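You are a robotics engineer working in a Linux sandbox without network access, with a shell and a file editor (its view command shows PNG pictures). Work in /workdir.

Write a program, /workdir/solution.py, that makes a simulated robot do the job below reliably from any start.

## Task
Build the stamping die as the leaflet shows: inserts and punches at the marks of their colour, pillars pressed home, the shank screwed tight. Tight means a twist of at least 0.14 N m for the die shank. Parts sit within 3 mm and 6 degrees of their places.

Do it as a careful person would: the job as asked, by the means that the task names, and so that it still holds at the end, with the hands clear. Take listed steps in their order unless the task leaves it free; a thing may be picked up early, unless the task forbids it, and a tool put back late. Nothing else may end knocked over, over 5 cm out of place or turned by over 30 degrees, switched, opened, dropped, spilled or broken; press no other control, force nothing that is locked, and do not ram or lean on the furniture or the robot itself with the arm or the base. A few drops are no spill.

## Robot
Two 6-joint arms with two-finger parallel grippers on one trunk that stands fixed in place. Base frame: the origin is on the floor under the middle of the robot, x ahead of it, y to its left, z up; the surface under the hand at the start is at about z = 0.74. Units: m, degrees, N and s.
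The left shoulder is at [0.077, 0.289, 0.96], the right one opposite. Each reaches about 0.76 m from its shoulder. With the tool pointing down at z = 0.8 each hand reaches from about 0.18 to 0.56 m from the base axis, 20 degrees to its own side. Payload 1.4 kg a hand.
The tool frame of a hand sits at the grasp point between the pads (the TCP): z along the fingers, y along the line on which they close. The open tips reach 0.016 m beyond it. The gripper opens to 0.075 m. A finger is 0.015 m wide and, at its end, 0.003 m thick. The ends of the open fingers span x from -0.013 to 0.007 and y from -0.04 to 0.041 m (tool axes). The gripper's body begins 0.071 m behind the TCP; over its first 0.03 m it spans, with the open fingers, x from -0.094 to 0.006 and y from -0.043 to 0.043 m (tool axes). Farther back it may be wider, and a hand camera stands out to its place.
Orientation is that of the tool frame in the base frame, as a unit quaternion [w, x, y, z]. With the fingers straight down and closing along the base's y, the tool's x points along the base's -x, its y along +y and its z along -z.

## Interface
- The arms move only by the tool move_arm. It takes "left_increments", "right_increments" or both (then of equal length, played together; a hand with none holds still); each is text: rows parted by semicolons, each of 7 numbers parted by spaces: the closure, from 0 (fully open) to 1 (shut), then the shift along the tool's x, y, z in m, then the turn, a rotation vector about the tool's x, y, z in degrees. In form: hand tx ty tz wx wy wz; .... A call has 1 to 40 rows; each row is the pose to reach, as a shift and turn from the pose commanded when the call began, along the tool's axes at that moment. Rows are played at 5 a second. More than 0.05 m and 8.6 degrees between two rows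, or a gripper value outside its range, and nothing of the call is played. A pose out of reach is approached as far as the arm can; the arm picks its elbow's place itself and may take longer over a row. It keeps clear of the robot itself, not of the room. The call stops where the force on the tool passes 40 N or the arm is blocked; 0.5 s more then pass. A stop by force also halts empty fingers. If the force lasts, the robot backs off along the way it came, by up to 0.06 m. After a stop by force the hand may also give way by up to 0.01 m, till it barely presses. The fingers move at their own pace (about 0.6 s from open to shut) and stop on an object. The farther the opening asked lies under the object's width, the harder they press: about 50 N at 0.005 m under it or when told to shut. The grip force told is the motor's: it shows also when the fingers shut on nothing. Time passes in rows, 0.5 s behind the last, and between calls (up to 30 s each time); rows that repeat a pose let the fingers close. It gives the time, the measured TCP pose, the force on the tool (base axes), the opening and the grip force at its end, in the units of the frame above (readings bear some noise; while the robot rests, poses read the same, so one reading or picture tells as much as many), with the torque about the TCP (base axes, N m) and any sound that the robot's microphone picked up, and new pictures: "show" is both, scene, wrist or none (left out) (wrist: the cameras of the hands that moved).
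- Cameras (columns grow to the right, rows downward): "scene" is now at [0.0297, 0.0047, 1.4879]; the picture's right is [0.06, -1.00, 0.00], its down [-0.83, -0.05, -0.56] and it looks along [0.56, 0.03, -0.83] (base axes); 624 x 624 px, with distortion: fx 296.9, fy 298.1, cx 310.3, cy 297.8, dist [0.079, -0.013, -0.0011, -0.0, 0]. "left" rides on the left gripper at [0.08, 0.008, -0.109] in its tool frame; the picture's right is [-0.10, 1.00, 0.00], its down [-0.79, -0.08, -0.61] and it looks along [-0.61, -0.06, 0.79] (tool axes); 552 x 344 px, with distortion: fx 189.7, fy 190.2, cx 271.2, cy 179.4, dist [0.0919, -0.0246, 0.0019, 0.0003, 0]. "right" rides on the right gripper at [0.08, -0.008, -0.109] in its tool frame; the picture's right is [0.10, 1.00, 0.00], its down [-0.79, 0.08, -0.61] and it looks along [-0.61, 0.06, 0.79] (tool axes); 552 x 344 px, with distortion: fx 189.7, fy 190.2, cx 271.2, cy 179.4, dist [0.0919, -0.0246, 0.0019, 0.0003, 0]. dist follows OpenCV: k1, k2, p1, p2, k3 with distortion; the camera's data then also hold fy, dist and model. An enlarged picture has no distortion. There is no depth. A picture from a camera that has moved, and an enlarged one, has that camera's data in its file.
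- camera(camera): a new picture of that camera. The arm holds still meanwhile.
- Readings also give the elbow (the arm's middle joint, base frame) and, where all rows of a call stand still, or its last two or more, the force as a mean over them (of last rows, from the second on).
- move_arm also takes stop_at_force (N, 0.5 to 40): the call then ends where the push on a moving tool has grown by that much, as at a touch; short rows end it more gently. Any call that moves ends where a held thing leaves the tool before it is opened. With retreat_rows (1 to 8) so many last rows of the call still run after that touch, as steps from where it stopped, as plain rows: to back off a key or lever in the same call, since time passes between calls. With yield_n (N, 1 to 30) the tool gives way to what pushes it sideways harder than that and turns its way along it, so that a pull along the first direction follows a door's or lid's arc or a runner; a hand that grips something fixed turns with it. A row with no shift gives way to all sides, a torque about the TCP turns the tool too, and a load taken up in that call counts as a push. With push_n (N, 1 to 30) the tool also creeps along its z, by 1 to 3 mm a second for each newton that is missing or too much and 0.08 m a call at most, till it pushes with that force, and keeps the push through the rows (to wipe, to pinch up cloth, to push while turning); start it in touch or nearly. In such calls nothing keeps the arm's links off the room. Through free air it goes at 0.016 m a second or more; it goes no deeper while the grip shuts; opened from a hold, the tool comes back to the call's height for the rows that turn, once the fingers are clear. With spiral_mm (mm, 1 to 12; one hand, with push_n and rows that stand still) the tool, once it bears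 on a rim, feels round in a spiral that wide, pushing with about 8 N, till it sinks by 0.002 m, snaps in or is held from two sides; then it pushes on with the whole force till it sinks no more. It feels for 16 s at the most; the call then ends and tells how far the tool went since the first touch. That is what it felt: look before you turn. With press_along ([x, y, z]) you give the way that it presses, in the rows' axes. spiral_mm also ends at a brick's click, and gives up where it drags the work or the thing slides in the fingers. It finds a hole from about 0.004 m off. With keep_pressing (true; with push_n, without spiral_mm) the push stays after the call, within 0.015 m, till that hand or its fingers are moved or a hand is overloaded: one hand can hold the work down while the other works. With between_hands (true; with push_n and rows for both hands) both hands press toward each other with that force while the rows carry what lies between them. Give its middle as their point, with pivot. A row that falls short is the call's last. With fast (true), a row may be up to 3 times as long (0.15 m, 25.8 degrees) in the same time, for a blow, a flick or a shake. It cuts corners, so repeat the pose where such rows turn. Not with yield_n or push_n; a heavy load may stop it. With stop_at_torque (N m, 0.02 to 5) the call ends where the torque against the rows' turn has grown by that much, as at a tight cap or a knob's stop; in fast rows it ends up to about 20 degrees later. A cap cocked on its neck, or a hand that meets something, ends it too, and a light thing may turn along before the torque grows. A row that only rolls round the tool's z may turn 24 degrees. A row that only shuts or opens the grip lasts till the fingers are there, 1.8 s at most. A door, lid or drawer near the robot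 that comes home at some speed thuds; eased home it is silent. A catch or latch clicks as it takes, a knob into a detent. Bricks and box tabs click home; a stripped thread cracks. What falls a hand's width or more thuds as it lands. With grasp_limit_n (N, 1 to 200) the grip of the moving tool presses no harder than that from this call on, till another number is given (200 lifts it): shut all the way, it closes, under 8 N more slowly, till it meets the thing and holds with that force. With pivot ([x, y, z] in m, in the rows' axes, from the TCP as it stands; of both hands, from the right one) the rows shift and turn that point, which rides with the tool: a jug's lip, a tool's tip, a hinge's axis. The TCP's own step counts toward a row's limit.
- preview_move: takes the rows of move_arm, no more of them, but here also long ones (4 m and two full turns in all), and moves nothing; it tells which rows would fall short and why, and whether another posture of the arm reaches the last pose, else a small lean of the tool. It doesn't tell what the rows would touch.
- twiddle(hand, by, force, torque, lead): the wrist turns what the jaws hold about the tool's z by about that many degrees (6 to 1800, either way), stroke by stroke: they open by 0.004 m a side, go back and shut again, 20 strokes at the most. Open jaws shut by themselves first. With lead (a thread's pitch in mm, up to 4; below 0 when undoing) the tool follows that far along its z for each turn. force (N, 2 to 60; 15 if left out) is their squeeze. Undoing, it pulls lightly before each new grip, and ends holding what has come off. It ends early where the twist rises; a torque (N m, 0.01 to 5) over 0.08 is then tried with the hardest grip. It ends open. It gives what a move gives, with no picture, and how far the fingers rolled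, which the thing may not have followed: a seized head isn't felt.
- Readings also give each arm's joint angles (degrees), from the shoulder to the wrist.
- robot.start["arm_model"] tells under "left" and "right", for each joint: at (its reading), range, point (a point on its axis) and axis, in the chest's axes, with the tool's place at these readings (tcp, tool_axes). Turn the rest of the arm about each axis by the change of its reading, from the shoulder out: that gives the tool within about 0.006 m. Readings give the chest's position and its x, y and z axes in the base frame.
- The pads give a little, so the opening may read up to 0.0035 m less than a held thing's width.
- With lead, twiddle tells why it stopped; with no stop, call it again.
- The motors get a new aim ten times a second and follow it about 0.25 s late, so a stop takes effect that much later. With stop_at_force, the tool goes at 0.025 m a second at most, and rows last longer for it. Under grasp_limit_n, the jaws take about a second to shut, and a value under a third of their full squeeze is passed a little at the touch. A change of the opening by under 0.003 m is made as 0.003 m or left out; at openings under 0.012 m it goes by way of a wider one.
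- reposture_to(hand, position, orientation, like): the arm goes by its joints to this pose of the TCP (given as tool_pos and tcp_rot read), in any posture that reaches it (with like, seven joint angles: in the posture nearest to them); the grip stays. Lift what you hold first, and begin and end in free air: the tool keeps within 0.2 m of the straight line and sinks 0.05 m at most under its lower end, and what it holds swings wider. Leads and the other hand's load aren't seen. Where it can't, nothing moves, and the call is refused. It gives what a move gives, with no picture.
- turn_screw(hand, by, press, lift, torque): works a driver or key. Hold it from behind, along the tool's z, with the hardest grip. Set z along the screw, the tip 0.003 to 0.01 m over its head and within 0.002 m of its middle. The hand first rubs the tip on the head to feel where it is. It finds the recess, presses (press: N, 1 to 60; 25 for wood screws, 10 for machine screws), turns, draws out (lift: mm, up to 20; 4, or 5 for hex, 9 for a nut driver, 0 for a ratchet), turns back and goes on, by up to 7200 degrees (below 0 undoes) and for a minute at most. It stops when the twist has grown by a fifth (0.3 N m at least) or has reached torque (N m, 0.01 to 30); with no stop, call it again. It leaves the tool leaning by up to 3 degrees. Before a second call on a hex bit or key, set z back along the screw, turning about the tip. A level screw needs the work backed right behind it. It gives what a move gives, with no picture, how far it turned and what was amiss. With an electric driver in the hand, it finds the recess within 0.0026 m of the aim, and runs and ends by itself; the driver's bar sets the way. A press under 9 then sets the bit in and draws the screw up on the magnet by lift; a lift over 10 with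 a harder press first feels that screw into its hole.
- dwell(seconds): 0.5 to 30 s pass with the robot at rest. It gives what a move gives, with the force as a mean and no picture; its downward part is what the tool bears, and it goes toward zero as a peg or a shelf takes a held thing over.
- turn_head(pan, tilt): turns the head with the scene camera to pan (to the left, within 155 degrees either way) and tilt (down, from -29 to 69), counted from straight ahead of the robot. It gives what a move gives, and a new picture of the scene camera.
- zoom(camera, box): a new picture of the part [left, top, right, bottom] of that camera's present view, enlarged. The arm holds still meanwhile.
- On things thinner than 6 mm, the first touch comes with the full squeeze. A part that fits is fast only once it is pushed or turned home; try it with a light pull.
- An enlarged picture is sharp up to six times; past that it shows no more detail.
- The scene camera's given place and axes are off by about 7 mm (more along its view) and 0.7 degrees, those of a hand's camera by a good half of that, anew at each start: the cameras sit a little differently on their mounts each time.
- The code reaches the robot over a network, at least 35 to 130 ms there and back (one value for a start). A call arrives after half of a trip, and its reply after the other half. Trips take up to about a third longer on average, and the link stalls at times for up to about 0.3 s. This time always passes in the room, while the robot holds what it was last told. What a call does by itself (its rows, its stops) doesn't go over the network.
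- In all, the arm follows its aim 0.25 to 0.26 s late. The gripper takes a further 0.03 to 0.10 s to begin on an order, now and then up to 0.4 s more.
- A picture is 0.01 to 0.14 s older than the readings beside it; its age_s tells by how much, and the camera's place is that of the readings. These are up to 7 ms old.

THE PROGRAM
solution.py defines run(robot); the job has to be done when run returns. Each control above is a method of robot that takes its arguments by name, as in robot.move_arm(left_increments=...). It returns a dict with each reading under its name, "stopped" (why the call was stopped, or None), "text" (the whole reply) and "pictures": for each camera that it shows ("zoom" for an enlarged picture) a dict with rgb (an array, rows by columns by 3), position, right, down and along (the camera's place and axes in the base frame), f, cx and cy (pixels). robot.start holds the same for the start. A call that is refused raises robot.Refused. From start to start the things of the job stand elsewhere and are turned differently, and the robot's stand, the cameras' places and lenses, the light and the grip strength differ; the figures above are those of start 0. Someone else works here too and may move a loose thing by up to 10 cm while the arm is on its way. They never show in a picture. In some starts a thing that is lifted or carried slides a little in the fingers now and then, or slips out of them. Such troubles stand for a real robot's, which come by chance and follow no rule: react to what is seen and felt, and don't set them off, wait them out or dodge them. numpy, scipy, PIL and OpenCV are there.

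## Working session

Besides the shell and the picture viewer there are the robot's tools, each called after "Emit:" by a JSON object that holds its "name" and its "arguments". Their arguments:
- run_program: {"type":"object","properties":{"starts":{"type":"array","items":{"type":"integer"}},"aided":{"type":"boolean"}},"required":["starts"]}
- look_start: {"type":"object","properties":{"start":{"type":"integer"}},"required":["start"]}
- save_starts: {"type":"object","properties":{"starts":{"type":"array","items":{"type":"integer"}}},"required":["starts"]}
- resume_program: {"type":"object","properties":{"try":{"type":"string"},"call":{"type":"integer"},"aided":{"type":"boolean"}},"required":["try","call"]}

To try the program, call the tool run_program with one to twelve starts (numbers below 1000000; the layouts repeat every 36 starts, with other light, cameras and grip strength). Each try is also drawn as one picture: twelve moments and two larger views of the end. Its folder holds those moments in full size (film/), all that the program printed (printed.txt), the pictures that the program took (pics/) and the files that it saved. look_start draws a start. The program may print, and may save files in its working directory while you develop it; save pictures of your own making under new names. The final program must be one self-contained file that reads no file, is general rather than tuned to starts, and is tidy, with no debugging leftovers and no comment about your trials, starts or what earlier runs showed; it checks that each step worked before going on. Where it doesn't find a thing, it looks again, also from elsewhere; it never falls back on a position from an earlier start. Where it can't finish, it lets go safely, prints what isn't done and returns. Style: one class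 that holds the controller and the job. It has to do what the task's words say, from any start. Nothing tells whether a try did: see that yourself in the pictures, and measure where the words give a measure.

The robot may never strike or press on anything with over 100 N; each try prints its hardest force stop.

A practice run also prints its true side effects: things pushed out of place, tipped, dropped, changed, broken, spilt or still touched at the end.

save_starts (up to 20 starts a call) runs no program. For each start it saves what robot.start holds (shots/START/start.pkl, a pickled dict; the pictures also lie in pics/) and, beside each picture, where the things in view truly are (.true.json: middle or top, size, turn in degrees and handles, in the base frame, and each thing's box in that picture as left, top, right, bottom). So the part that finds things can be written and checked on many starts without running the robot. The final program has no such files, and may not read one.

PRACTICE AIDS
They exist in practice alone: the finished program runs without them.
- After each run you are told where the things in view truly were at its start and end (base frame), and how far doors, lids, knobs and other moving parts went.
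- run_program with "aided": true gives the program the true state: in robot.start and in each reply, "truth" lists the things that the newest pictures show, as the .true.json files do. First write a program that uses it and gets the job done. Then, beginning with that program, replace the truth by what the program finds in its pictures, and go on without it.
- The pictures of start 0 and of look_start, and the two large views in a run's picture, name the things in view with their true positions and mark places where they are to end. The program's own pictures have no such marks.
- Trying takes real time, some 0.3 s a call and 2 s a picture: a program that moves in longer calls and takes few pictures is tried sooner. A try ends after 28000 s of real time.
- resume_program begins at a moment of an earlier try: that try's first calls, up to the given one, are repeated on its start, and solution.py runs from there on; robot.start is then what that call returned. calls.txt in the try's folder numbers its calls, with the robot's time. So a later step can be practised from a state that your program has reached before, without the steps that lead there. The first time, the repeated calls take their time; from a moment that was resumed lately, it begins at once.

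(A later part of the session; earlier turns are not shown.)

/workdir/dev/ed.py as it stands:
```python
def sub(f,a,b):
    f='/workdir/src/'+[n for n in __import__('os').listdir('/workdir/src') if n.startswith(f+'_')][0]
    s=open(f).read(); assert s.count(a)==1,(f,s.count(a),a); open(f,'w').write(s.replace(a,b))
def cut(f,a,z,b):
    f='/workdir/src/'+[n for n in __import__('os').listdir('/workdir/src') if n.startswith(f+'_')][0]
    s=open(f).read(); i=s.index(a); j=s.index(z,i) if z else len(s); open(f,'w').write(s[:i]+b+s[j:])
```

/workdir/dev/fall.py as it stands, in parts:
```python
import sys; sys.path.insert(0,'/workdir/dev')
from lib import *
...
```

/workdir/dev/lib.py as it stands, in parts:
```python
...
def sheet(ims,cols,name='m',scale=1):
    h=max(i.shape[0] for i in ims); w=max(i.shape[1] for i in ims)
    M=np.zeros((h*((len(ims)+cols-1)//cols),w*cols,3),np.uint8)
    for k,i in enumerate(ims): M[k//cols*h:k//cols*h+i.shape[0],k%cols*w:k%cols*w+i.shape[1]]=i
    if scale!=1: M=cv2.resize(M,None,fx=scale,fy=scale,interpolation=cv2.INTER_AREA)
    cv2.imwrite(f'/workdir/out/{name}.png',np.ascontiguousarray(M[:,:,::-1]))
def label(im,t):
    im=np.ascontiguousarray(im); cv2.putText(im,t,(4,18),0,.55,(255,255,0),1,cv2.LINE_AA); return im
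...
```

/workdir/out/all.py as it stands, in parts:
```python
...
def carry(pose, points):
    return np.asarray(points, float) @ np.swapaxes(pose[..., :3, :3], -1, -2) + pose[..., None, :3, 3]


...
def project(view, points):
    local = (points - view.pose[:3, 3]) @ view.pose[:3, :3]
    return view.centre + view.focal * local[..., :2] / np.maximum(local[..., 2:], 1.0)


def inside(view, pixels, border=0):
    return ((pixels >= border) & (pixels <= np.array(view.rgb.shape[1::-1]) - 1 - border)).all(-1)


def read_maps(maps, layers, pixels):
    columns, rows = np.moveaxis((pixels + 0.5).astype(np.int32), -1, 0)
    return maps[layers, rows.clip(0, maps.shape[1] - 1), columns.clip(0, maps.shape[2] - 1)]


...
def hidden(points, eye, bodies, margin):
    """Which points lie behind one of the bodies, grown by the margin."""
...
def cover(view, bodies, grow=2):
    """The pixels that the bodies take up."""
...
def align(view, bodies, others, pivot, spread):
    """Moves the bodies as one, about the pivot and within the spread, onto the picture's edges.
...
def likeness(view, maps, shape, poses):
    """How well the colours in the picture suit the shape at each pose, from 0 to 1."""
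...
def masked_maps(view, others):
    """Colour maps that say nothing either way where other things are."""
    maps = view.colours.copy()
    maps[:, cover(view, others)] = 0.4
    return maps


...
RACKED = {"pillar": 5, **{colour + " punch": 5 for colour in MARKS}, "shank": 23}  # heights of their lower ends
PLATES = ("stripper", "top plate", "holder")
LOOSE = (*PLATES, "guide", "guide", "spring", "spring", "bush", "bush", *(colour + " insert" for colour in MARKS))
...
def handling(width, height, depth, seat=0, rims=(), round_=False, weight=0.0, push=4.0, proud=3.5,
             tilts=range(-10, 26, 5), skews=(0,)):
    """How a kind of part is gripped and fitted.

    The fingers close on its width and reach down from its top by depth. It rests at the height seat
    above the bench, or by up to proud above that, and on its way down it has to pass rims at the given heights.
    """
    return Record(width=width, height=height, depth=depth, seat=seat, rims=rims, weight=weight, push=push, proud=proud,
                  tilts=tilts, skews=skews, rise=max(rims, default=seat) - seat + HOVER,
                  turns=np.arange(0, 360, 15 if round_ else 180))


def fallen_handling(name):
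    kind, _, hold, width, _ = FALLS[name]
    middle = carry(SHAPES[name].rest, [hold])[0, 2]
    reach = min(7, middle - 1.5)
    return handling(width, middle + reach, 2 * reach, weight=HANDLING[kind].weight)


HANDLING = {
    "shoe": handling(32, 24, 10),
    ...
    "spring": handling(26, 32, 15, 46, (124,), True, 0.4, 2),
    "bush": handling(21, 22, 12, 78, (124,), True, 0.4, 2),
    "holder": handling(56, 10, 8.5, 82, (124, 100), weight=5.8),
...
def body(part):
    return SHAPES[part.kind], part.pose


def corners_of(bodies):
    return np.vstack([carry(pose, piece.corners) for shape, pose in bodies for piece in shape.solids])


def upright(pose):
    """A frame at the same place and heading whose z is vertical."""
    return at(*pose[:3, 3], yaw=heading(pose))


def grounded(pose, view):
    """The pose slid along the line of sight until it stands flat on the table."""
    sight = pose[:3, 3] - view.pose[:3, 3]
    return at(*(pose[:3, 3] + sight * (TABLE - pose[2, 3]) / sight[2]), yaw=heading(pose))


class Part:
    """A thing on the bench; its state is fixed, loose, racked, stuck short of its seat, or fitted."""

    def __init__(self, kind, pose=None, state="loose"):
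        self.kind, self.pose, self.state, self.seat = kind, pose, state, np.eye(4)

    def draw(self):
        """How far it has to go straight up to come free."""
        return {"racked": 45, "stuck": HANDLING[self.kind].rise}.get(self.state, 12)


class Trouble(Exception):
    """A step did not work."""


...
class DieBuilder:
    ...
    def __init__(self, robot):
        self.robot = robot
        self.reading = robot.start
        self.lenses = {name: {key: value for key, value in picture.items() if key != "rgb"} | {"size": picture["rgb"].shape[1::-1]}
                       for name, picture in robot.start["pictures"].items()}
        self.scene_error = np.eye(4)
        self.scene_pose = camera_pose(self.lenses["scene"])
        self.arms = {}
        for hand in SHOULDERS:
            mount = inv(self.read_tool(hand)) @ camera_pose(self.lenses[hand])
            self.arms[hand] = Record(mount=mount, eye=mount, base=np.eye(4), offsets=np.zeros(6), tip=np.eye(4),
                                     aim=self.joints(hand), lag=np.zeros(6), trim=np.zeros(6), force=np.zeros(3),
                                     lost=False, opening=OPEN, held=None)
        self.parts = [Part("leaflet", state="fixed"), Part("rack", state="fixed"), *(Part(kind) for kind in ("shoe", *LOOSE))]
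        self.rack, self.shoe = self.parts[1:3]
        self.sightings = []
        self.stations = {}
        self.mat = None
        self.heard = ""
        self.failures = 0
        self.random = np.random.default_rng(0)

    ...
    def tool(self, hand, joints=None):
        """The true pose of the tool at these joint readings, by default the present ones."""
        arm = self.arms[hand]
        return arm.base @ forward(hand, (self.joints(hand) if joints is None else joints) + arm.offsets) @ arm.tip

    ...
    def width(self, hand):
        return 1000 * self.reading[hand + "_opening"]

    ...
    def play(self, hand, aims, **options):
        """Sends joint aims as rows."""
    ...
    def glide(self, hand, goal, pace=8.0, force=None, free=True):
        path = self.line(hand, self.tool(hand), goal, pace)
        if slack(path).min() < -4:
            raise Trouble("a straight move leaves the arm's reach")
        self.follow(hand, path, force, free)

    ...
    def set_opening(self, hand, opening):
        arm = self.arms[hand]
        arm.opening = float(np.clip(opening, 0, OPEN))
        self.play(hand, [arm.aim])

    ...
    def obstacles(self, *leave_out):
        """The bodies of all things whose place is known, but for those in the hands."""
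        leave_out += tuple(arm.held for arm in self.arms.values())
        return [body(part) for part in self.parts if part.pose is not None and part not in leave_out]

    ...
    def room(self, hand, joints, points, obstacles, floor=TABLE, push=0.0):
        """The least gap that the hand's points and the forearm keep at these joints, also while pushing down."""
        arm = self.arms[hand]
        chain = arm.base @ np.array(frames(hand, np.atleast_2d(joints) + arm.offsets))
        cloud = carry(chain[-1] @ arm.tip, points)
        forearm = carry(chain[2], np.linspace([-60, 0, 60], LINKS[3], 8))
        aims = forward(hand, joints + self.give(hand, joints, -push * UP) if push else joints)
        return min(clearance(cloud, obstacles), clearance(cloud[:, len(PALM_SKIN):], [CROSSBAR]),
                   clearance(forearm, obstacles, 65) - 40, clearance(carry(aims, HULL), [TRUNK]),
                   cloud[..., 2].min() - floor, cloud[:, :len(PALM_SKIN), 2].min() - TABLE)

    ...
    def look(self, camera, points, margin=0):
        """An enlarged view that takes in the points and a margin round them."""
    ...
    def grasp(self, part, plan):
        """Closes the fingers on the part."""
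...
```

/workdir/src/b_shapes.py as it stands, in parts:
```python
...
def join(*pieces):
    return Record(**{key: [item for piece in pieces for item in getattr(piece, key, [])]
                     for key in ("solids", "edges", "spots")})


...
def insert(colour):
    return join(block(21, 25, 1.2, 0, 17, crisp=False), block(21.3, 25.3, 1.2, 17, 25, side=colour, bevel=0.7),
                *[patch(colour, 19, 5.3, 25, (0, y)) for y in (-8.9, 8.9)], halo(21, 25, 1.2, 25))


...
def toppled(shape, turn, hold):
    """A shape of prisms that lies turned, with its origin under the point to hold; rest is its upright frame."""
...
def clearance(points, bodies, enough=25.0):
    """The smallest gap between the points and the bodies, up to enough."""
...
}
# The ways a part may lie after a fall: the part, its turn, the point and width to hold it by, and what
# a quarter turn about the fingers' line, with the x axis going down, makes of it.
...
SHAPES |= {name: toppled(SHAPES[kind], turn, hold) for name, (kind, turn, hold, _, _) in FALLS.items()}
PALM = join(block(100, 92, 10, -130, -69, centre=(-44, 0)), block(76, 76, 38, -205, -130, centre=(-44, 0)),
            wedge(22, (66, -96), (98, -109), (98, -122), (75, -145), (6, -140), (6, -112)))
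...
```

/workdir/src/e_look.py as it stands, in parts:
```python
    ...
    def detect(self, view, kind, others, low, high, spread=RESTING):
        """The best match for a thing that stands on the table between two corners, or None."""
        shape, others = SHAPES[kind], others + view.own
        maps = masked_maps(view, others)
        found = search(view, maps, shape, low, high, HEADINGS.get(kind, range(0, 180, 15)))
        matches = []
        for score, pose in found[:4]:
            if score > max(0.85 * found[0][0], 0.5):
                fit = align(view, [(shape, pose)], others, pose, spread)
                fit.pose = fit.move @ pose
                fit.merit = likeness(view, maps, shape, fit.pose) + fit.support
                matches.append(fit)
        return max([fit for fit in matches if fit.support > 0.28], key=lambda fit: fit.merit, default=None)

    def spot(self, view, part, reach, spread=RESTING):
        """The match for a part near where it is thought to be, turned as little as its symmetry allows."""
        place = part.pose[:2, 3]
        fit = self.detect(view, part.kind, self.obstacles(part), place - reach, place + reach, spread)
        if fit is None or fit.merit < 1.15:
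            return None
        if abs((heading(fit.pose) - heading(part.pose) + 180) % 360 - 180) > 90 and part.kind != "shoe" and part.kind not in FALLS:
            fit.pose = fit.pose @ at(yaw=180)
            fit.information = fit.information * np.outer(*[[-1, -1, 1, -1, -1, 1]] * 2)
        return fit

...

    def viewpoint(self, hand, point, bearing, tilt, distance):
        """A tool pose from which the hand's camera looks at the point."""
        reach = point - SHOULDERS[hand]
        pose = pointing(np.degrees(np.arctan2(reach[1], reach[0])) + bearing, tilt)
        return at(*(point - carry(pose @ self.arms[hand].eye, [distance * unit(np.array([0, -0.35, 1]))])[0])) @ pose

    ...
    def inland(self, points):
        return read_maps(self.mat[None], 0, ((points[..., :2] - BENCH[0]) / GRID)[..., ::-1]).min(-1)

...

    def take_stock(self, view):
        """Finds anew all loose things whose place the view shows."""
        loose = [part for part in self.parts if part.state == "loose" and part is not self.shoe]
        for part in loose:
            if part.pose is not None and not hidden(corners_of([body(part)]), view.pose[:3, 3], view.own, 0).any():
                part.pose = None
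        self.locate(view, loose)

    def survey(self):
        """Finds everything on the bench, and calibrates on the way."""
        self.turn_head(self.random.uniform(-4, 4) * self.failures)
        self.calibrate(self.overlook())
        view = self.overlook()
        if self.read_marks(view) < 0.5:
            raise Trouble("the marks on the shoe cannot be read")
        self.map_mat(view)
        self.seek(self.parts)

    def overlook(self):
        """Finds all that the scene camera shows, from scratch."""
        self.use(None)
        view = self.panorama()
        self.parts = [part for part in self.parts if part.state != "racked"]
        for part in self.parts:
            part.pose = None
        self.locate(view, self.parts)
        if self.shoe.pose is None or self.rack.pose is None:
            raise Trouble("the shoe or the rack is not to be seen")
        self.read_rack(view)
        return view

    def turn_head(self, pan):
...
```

View /workdir/out/m.png

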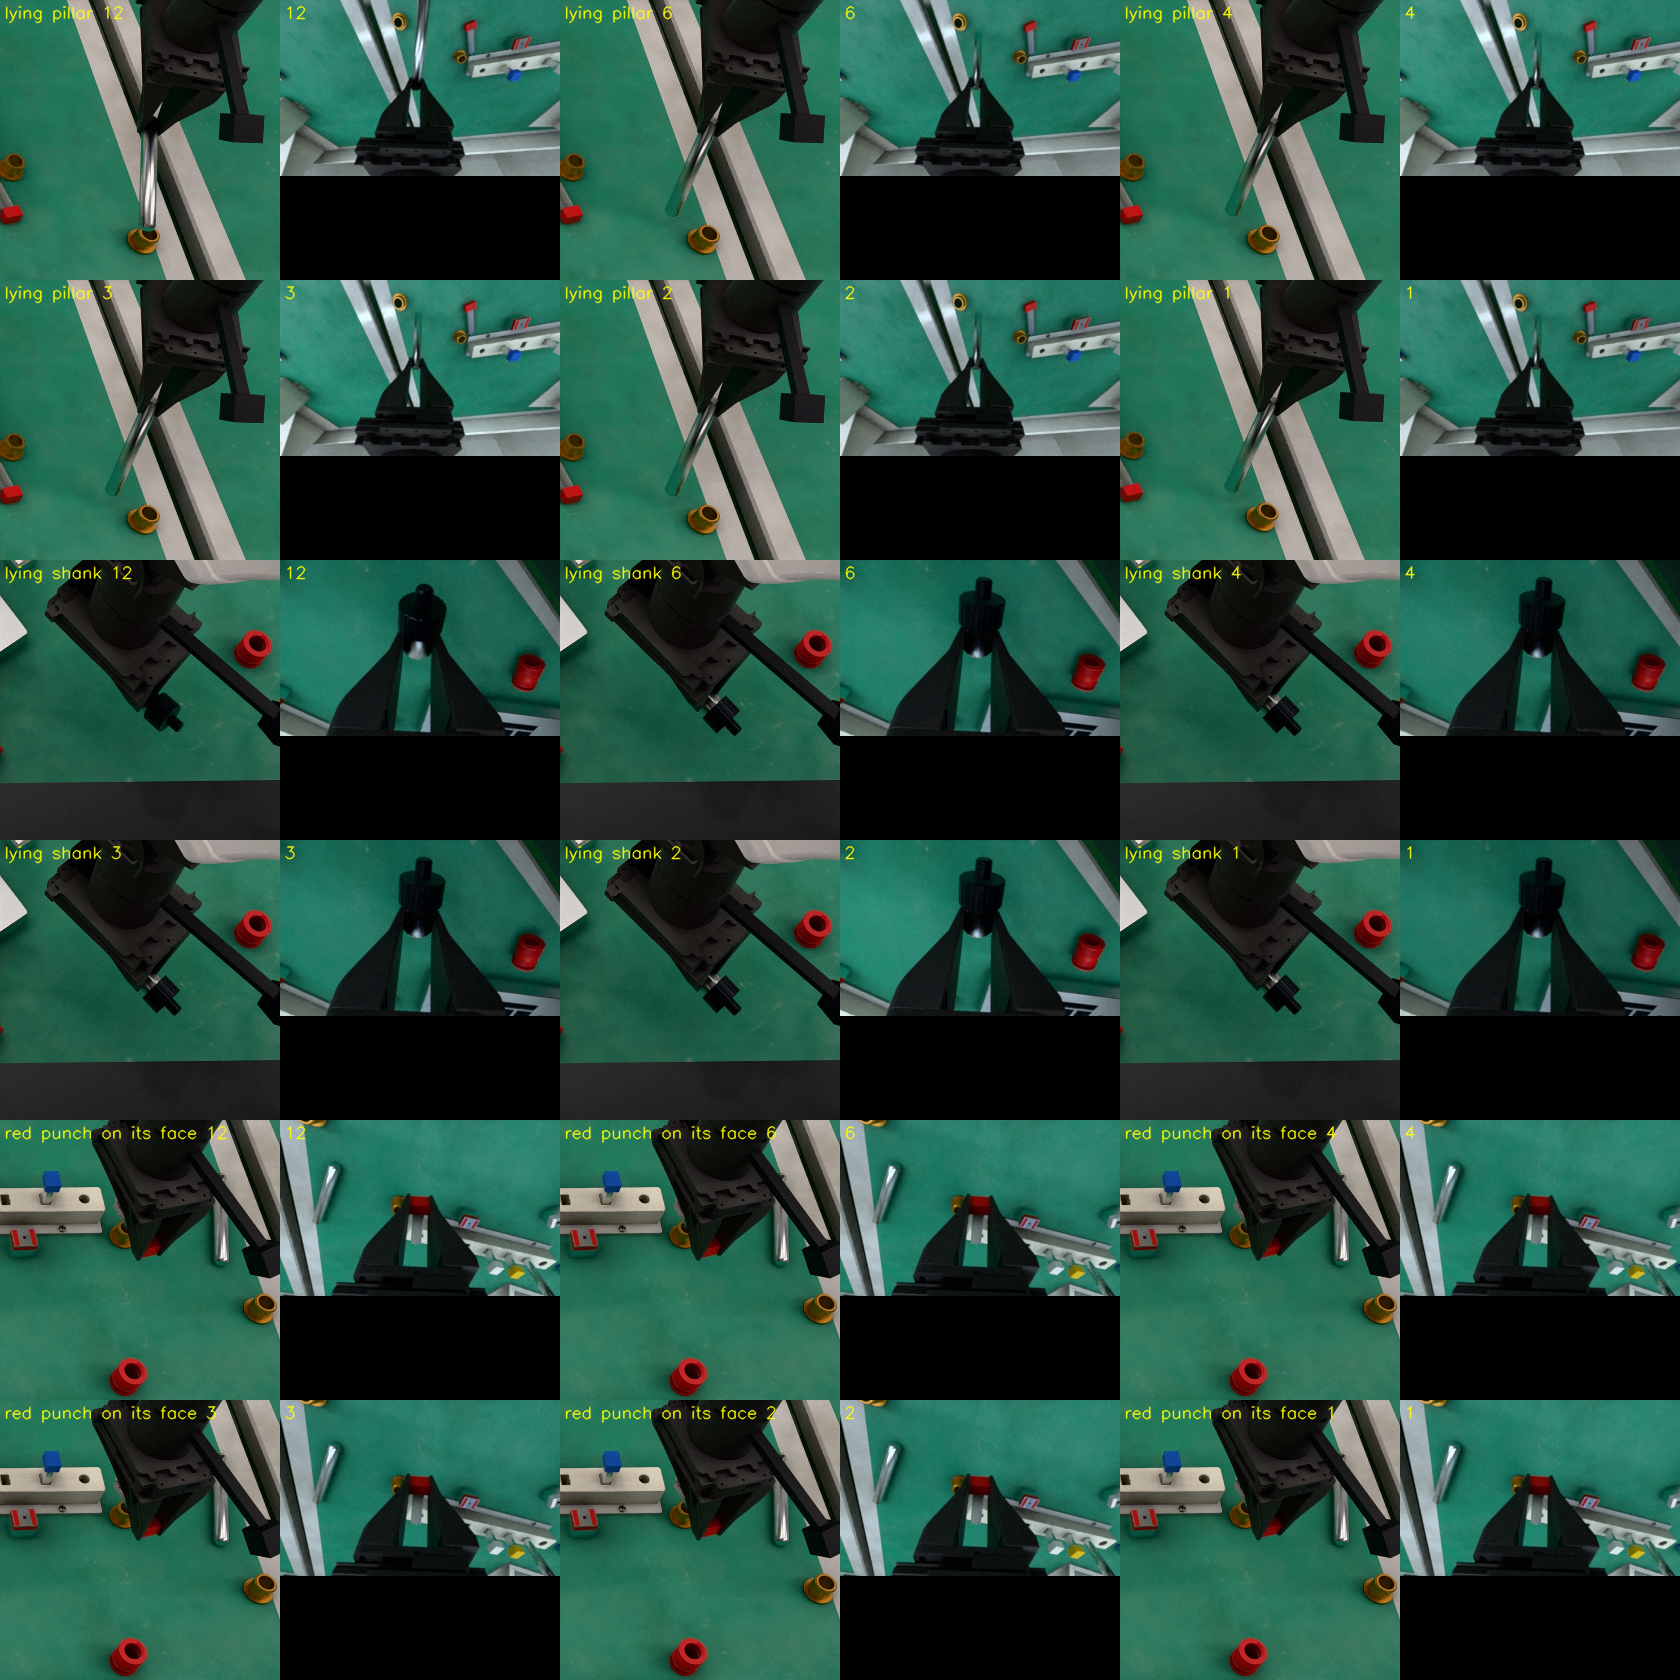

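```bash
cd /workdir; cat > dev/cfg.py <<'E'
STATE='035_start6/state_207.pkl'
def main(b):
    import pickle
    G.diag=False
    ims=[]
    for kind,var,pose,L in (('pillar','lying pillar',at(434,-399,TABLE,yaw=165),100),('shank','lying shank',at(244.2,-149.1,TABLE,yaw=-137),40),('red punch','red punch on its face',at(406.6,-292,TABLE,yaw=13),61)):
        part=next(p for p in b.parts if p.kind==kind and hasattr(p,'dropped')); part.kind=var; part.pose=pose
    for p in b.parts:
        if hasattr(p,'dropped') and p.kind not in FALLS: p.pose=None
    def pic(hand,t,L=61):
        v=b.look('scene',[b.tool(hand)[:3,3]-30*UP],L+10); ims.append(label(cv2.resize(v.rgb,(250,250)),t))
        w=b.look(hand,[b.tool(hand)[:3,3]],L); ims.append(label(cv2.resize(w.rgb,(280,176)),t))
    for var,L in (('red punch on its face',61),('lying shank',40),):
        part=next(p for p in b.parts if p.kind==var)
        plan=b.plan(part,None); hand=plan.hand; arm=b.arms[hand]
        b.grasp(part,plan)
        T=b.tool(hand)
        for F in (3,2,1):
            b.set_opening(hand,HANDLING[var].width+6)
            arm.opening=0; b.play(hand,[arm.aim]*8,grasp_limit_n=F)
            b.glide(hand,at(z=25)@T,4)
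            say(var,F,b.width(hand),b.reading[hand+'_gripper_force'],b.heard)
            pic(hand,f'{var} {F}')
            if F>1: b.glide(hand,T,4)
        b.glide(hand,at(z=L+12)@T,4); say(var,F,b.width(hand),b.reading[hand+'_gripper_force'],b.heard); pic(hand,'up')
        b.play(hand,[arm.aim]*2,grasp_limit_n=200)
        b.set_opening(hand,75); arm.held=None; part.pose=None
    sheet(ims,4)
E

```

```text
(no output)
```

Emit:
{"name": "resume_program", "arguments": {"try": "035_start6", "call": 207}}

```text
start 6: the program ran to its end; ended at 572 s after 55 calls; force stops 0; side effects: none; picture: runs/038_start6/film.png
truly, at the start (base frame, m): die shoe middle [0.323, 0.212, 0.752], turned 124.0 degrees; strip guide middle [0.663, 0.499, 0.754], turned -124.0 degrees; die spring middle [0.225, 0.073, 0.756], turned 98.0 degrees; bronze bush middle [0.344, -0.06, 0.751], turned 9.0 degrees; strip guide middle [0.525, 0.143, 0.754], turned -78.0 degrees; die spring middle [0.3, -0.275, 0.756], turned -36.0 degrees; bronze bush middle [0.453, -0.352, 0.751], turned 92.0 degrees; pilot insert middle [0.304, -0.172, 0.752], turned 87.0 degrees; pilot punch middle [0.49, -0.182, 0.778], turned -90.0 degrees; slot insert middle [0.469, 0.117, 0.752], turned 146.0 degrees; slot punch middle [0.49, -0.099, 0.779], turned -90.0 degrees; form insert middle [0.366, -0.11, 0.752], turned -13.0 degrees; form punch middle [0.49, -0.224, 0.778], turned -90.0 degrees; parting insert middle [0.399, -0.013, 0.752], turned -139.0 degrees; parting punch middle [0.49, -0.14, 0.778], turned -90.0 degrees; stripper plate middle [0.249, 0.487, 0.745], turned -86.0 degrees
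truly, at the end (base frame, m): die shoe middle [0.3, 0.042, 0.752], turned 124.0 degrees; strip guide middle [0.663, 0.499, 0.754], turned -124.0 degrees; die spring middle [0.215, -0.016, 0.753], turned 134.0 degrees; bronze bush middle [0.46, -0.309, 0.751], turned -104.0 degrees; strip guide middle [0.523, 0.195, 0.745], turned 33.0 degrees; die spring middle [0.3, -0.275, 0.756], turned -36.0 degrees; bronze bush middle [0.372, -0.427, 0.751], turned -11.0 degrees; pilot insert middle [0.448, -0.198, 0.752], turned 3.0 degrees; pilot punch middle [0.427, -0.29, 0.746], turned -168.0 degrees; slot insert middle [0.455, 0.12, 0.75], turned 156.0 degrees; slot punch middle [0.49, -0.099, 0.779], turned -90.0 degrees; form insert middle [0.516, 0.095, 0.75], turned 41.0 degrees; form punch middle [0.49, -0.224, 0.778], turned -90.0 degrees; parting insert middle [0.401, -0.062, 0.752], turned -146.0 degrees; parting punch middle [0.49, -0.14, 0.778], turned -90.0 degrees; stripper plate middle [0.249, 0.487, 0.745], turned -86.0 degrees
[216 t514 f4] red punch on its face 3 18.9 6.2 
[222 t522 f4] red punch on its face 2 18.9 5.8 
[228 t529 f4] red punch on its face 1 19.1 1.2 
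[231 t533 f4] red punch on its face 1 19.1 1.6 
[243 t550 f8] lying shank 3 19.1 5.5 
[249 t558 f8] lying shank 2 19.1 5.9 
[255 t566 f8] lying shank 1 19.1 4.9 
[258 t570 f8] lying shank 1 19.1 5.1 
[262 t572 f8] real 35 cpu 2
```

View /workdir/out/m.png

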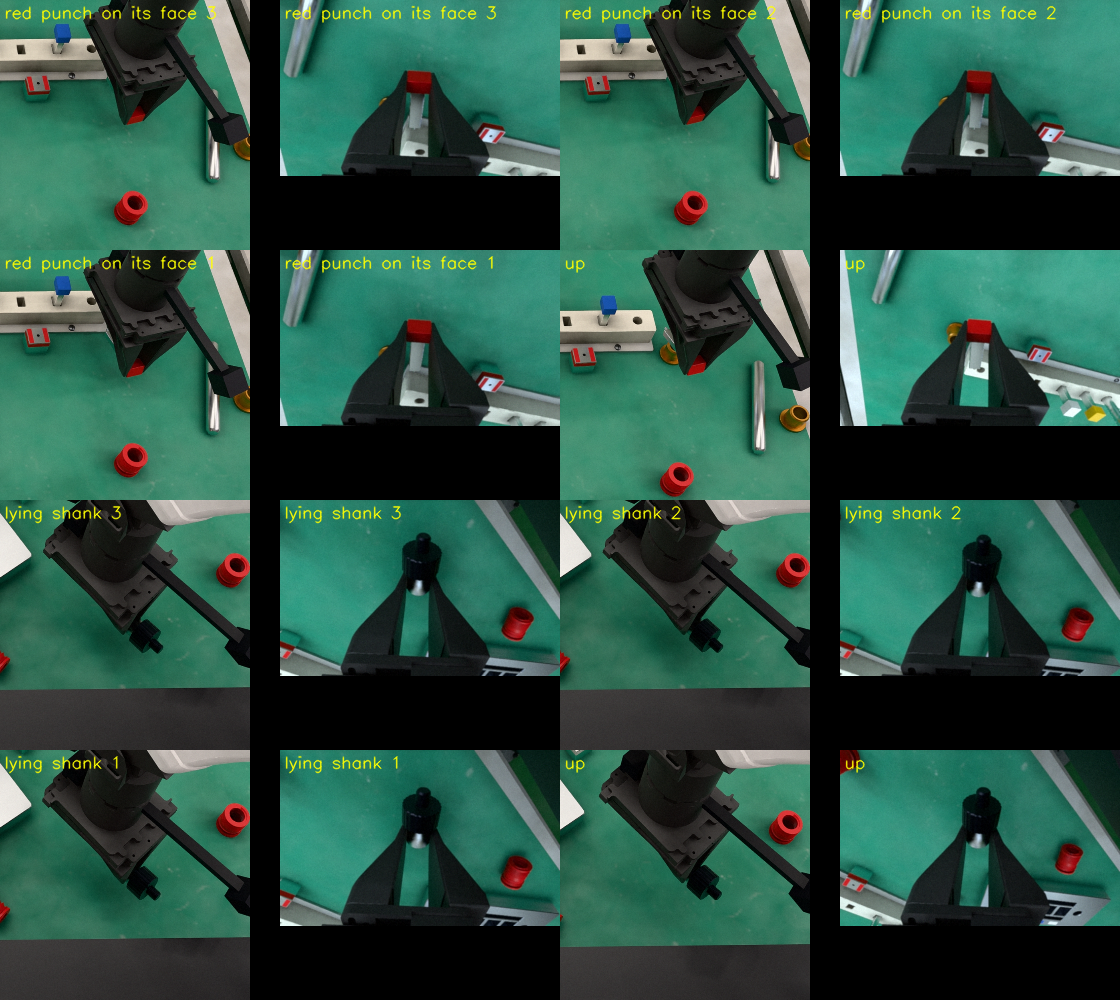

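```bash
cd /workdir; cat > /tmp/e.py <<'E'
import sys; sys.path.insert(0,'/workdir/dev')
from ed import *
# ---- shapes: falls as records
cut('b','# The ways a part may lie after a fall','PALM = join(','''

def fall(kind, turn, hold, width, after=None):
    """A way in which a part may lie after a fall, with the point and the width to hold it by.

    A quarter turn that takes its x axis down makes it the kind after; by default it then stands upright.
    """
    return Record(kind=kind, turn=turn, hold=hold, width=width, after=after or kind)


FALLS = {
    "guide on its side": fall("guide", at(roll=90), (0, 0, 14), 28, "guide on end"),
    "guide on end": fall("guide", at(yaw=180) @ at(pitch=90), (-36, 0, 15), 10),
    "lying spring": fall("spring", at(pitch=-90), (0, 0, 17), 26),
    "lying bush": fall("bush", at(pitch=-101), (0, 0, 16), 21),
    "upturned bush": fall("bush", at(pitch=180), (0, 0, 5), 28, "lying bush"),
    "lying pillar": fall("pillar", at(pitch=-90), (0, 0, 96), 14),
    "lying shank": fall("shank", at(pitch=-99), (0, 0, 39), 20),
}
for mark in MARKS:
    FALLS |= {
        f"{mark} insert on its face": fall(f"{mark} insert", at(pitch=-90), (0, 0, 14), 25),
        f"{mark} insert on its side": fall(f"{mark} insert", at(pitch=-90) @ at(yaw=90), (0, 0, 14), 21),
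        f"upturned {mark} insert": fall(f"{mark} insert", at(pitch=180), (0, 0, 10), 25, f"{mark} insert on its face"),
        f"{mark} punch on its face": fall(f"{mark} punch", at(pitch=-86.5), (0, 0, 63), 19),
        f"{mark} punch on its side": fall(f"{mark} punch", at(pitch=-86.5) @ at(yaw=90), (0, 0, 63), 15),
    }
SHAPES |= {name: toppled(SHAPES[way.kind], way.turn, way.hold) for name, way in FALLS.items()}
''')
# ---- robot
sub('d','''             tilts=range(-10, 26, 5), skews=(0,)):''','''             tilts=range(-10, 26, 5), skews=(0,), leans=(0,)):''')
sub('d','''on its way down it has to pass rims at the given heights.
''','''on its way down it has to pass rims at the given heights.
    Set down with one of the leans, it still comes to stand.
''')
sub('d','''tilts=tilts, skews=skews, rise=''','''tilts=tilts, skews=skews, leans=leans, rise=''')
cut('d','def fallen_handling','HANDLING = {','''def fallen_handling(name):
    middle = carry(SHAPES[name].rest, [FALLS[name].hold])[0, 2]
    reach = min(7, middle - 1.5)
    return handling(FALLS[name].width, middle + reach, 2 * reach, weight=HANDLING[FALLS[name].kind].weight)


''')
sub('d','''78, (124,), True, 0.4, 2),''','''78, (124,), True, 0.4, 2, leans=(0, -12, 12)),''')
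cut('d','class Part:','    def draw(','''class Part:
    """A thing on the bench; its state is fixed, loose, racked, stuck short of its seat, or fitted.

    Its kind is its name, or the way it lies if it has fallen over. Its pose is None while it is lost.
    """

    def __init__(self, name, pose=None, state="loose"):
        self.name, self.kind, self.pose, self.state = name, name, pose, state
        self.seat, self.home, self.last = np.eye(4), pose, None

    def lose(self, last):
        self.pose, self.last, self.state = None, last, "loose"

''')
sub('d','lost=False, opening=OPEN, held=None)','lost=False, opening=OPEN, held=None, grip=None, span=None)')
sub('d','''clearance(carry(aims, HULL), [TRUNK]),''','''clearance(carry(aims, HULL), [TRUNK]) + min(self.failures, 3),''')
# ---- looking
cut('e','    def spot(','    def viewpoint(','''    def identify(self, view, part, low, high, spread):
        """The best match for a part between two corners; after trouble also for the ways it may have fallen."""
        kinds = [part.kind]
        if self.failures or part.kind in FALLS:
            kinds = [part.name] * (part.name not in RACKED) + [kind for kind, way in FALLS.items() if way.kind == part.name]
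        fits = [self.detect(view, kind, self.obstacles(part), low, high, spread) for kind in kinds]
        return max([fit for fit in fits if fit and fit.merit > 1.15], key=lambda fit: fit.merit, default=None)

    def spot(self, view, part, reach, spread=RESTING):
        """The match for a part near where it is thought to be, turned as little as its symmetry allows."""
        fit = self.identify(view, part, part.pose[:2, 3] - reach, part.pose[:2, 3] + reach, spread)
        if fit and fit.kind not in LOPSIDED and (fit.pose[:3, 0] @ part.pose[:3, 0]) < 0:
            fit.pose = fit.pose @ at(yaw=180)
            fit.information = fit.information * np.outer(*[[-1, -1, 1, -1, -1, 1]] * 2)
        return fit

    def locate(self, view, parts, low=BENCH[0], high=BENCH[1]):
        """Searches the view for those of the parts whose place is unknown, the clearest matches first."""
        for least in (1.35, 0):
            for part in parts:
                if part.pose is None:
                    fit = self.identify(view, part, low, high, SCENE_SPREAD)
                    if fit and fit.merit > least:
                        part.kind, part.pose = fit.kind, grounded(fit.pose, view)

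''')
sub('e','fit.pose = fit.move @ pose\n','fit.kind, fit.pose = kind, fit.move @ pose\n')
cut('e','    def take_stock(','    def survey(','''    def take_stock(self, view):
        """Finds anew the loose things that the view does not show where they were."""
        loose = [part for part in self.parts if part.state == "loose" and part is not self.shoe]
        for part in loose:
            if part.pose is not None and not self.confirm(view, part):
                part.lose(part.pose)
        self.locate(view, loose)

    def confirm(self, view, part):
        """Whether the view bears out a part's pose, or at least cannot tell."""
        others, shape = self.obstacles(part) + view.own, SHAPES[part.kind]
        if hidden(corners_of([body(part)]), view.pose[:3, 3], others, 0).mean() > 0.3:
            return True
        fit = align(view, [body(part)], others, part.pose, SCENE_SPREAD)
        seen = grounded(fit.move @ part.pose, view)
        if fit.support + likeness(view, masked_maps(view, others), shape, fit.move @ part.pose) < 1.2:
            return False
        part.pose = seen
        return True

    def check_ground(self, hand, point):
        """Makes sure that nothing unknown stands round the point of the bench that the hand goes down to."""
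        ground = point * [1, 1, 0] + [(x, y, TABLE + 12) for x in range(-60, 61, 4) for y in range(-60, 61, 4) if np.hypot(x, y) < 60]
        view = self.look(hand, ground)
        known = cover(view, self.obstacles() + view.own + [CROSSBAR], int(8 * view.focal / norm(point - view.pose[:3, 3])))
        pixels = project(view, ground)
        odd = read_maps(((view.colours[0] < 0.5) & ~known)[None], 0, pixels) & inside(view, pixels)
        if np.sum(odd & (self.inland(ground[:, None]) > 30)) > 8:
            raise Trouble("something new is in the way")

''')
sub('d','PLATES = (','LOPSIDED = ("shoe", *(kind for kind, way in FALLS.items() if way.kind not in ("guide", "spring", "pillar")))\nPLATES = (')
E
python3 /tmp/e.py; grep -n "\.kind" src/g_job.py src/h_run.py src/e_look.py | wc -l
```

```text
26
```

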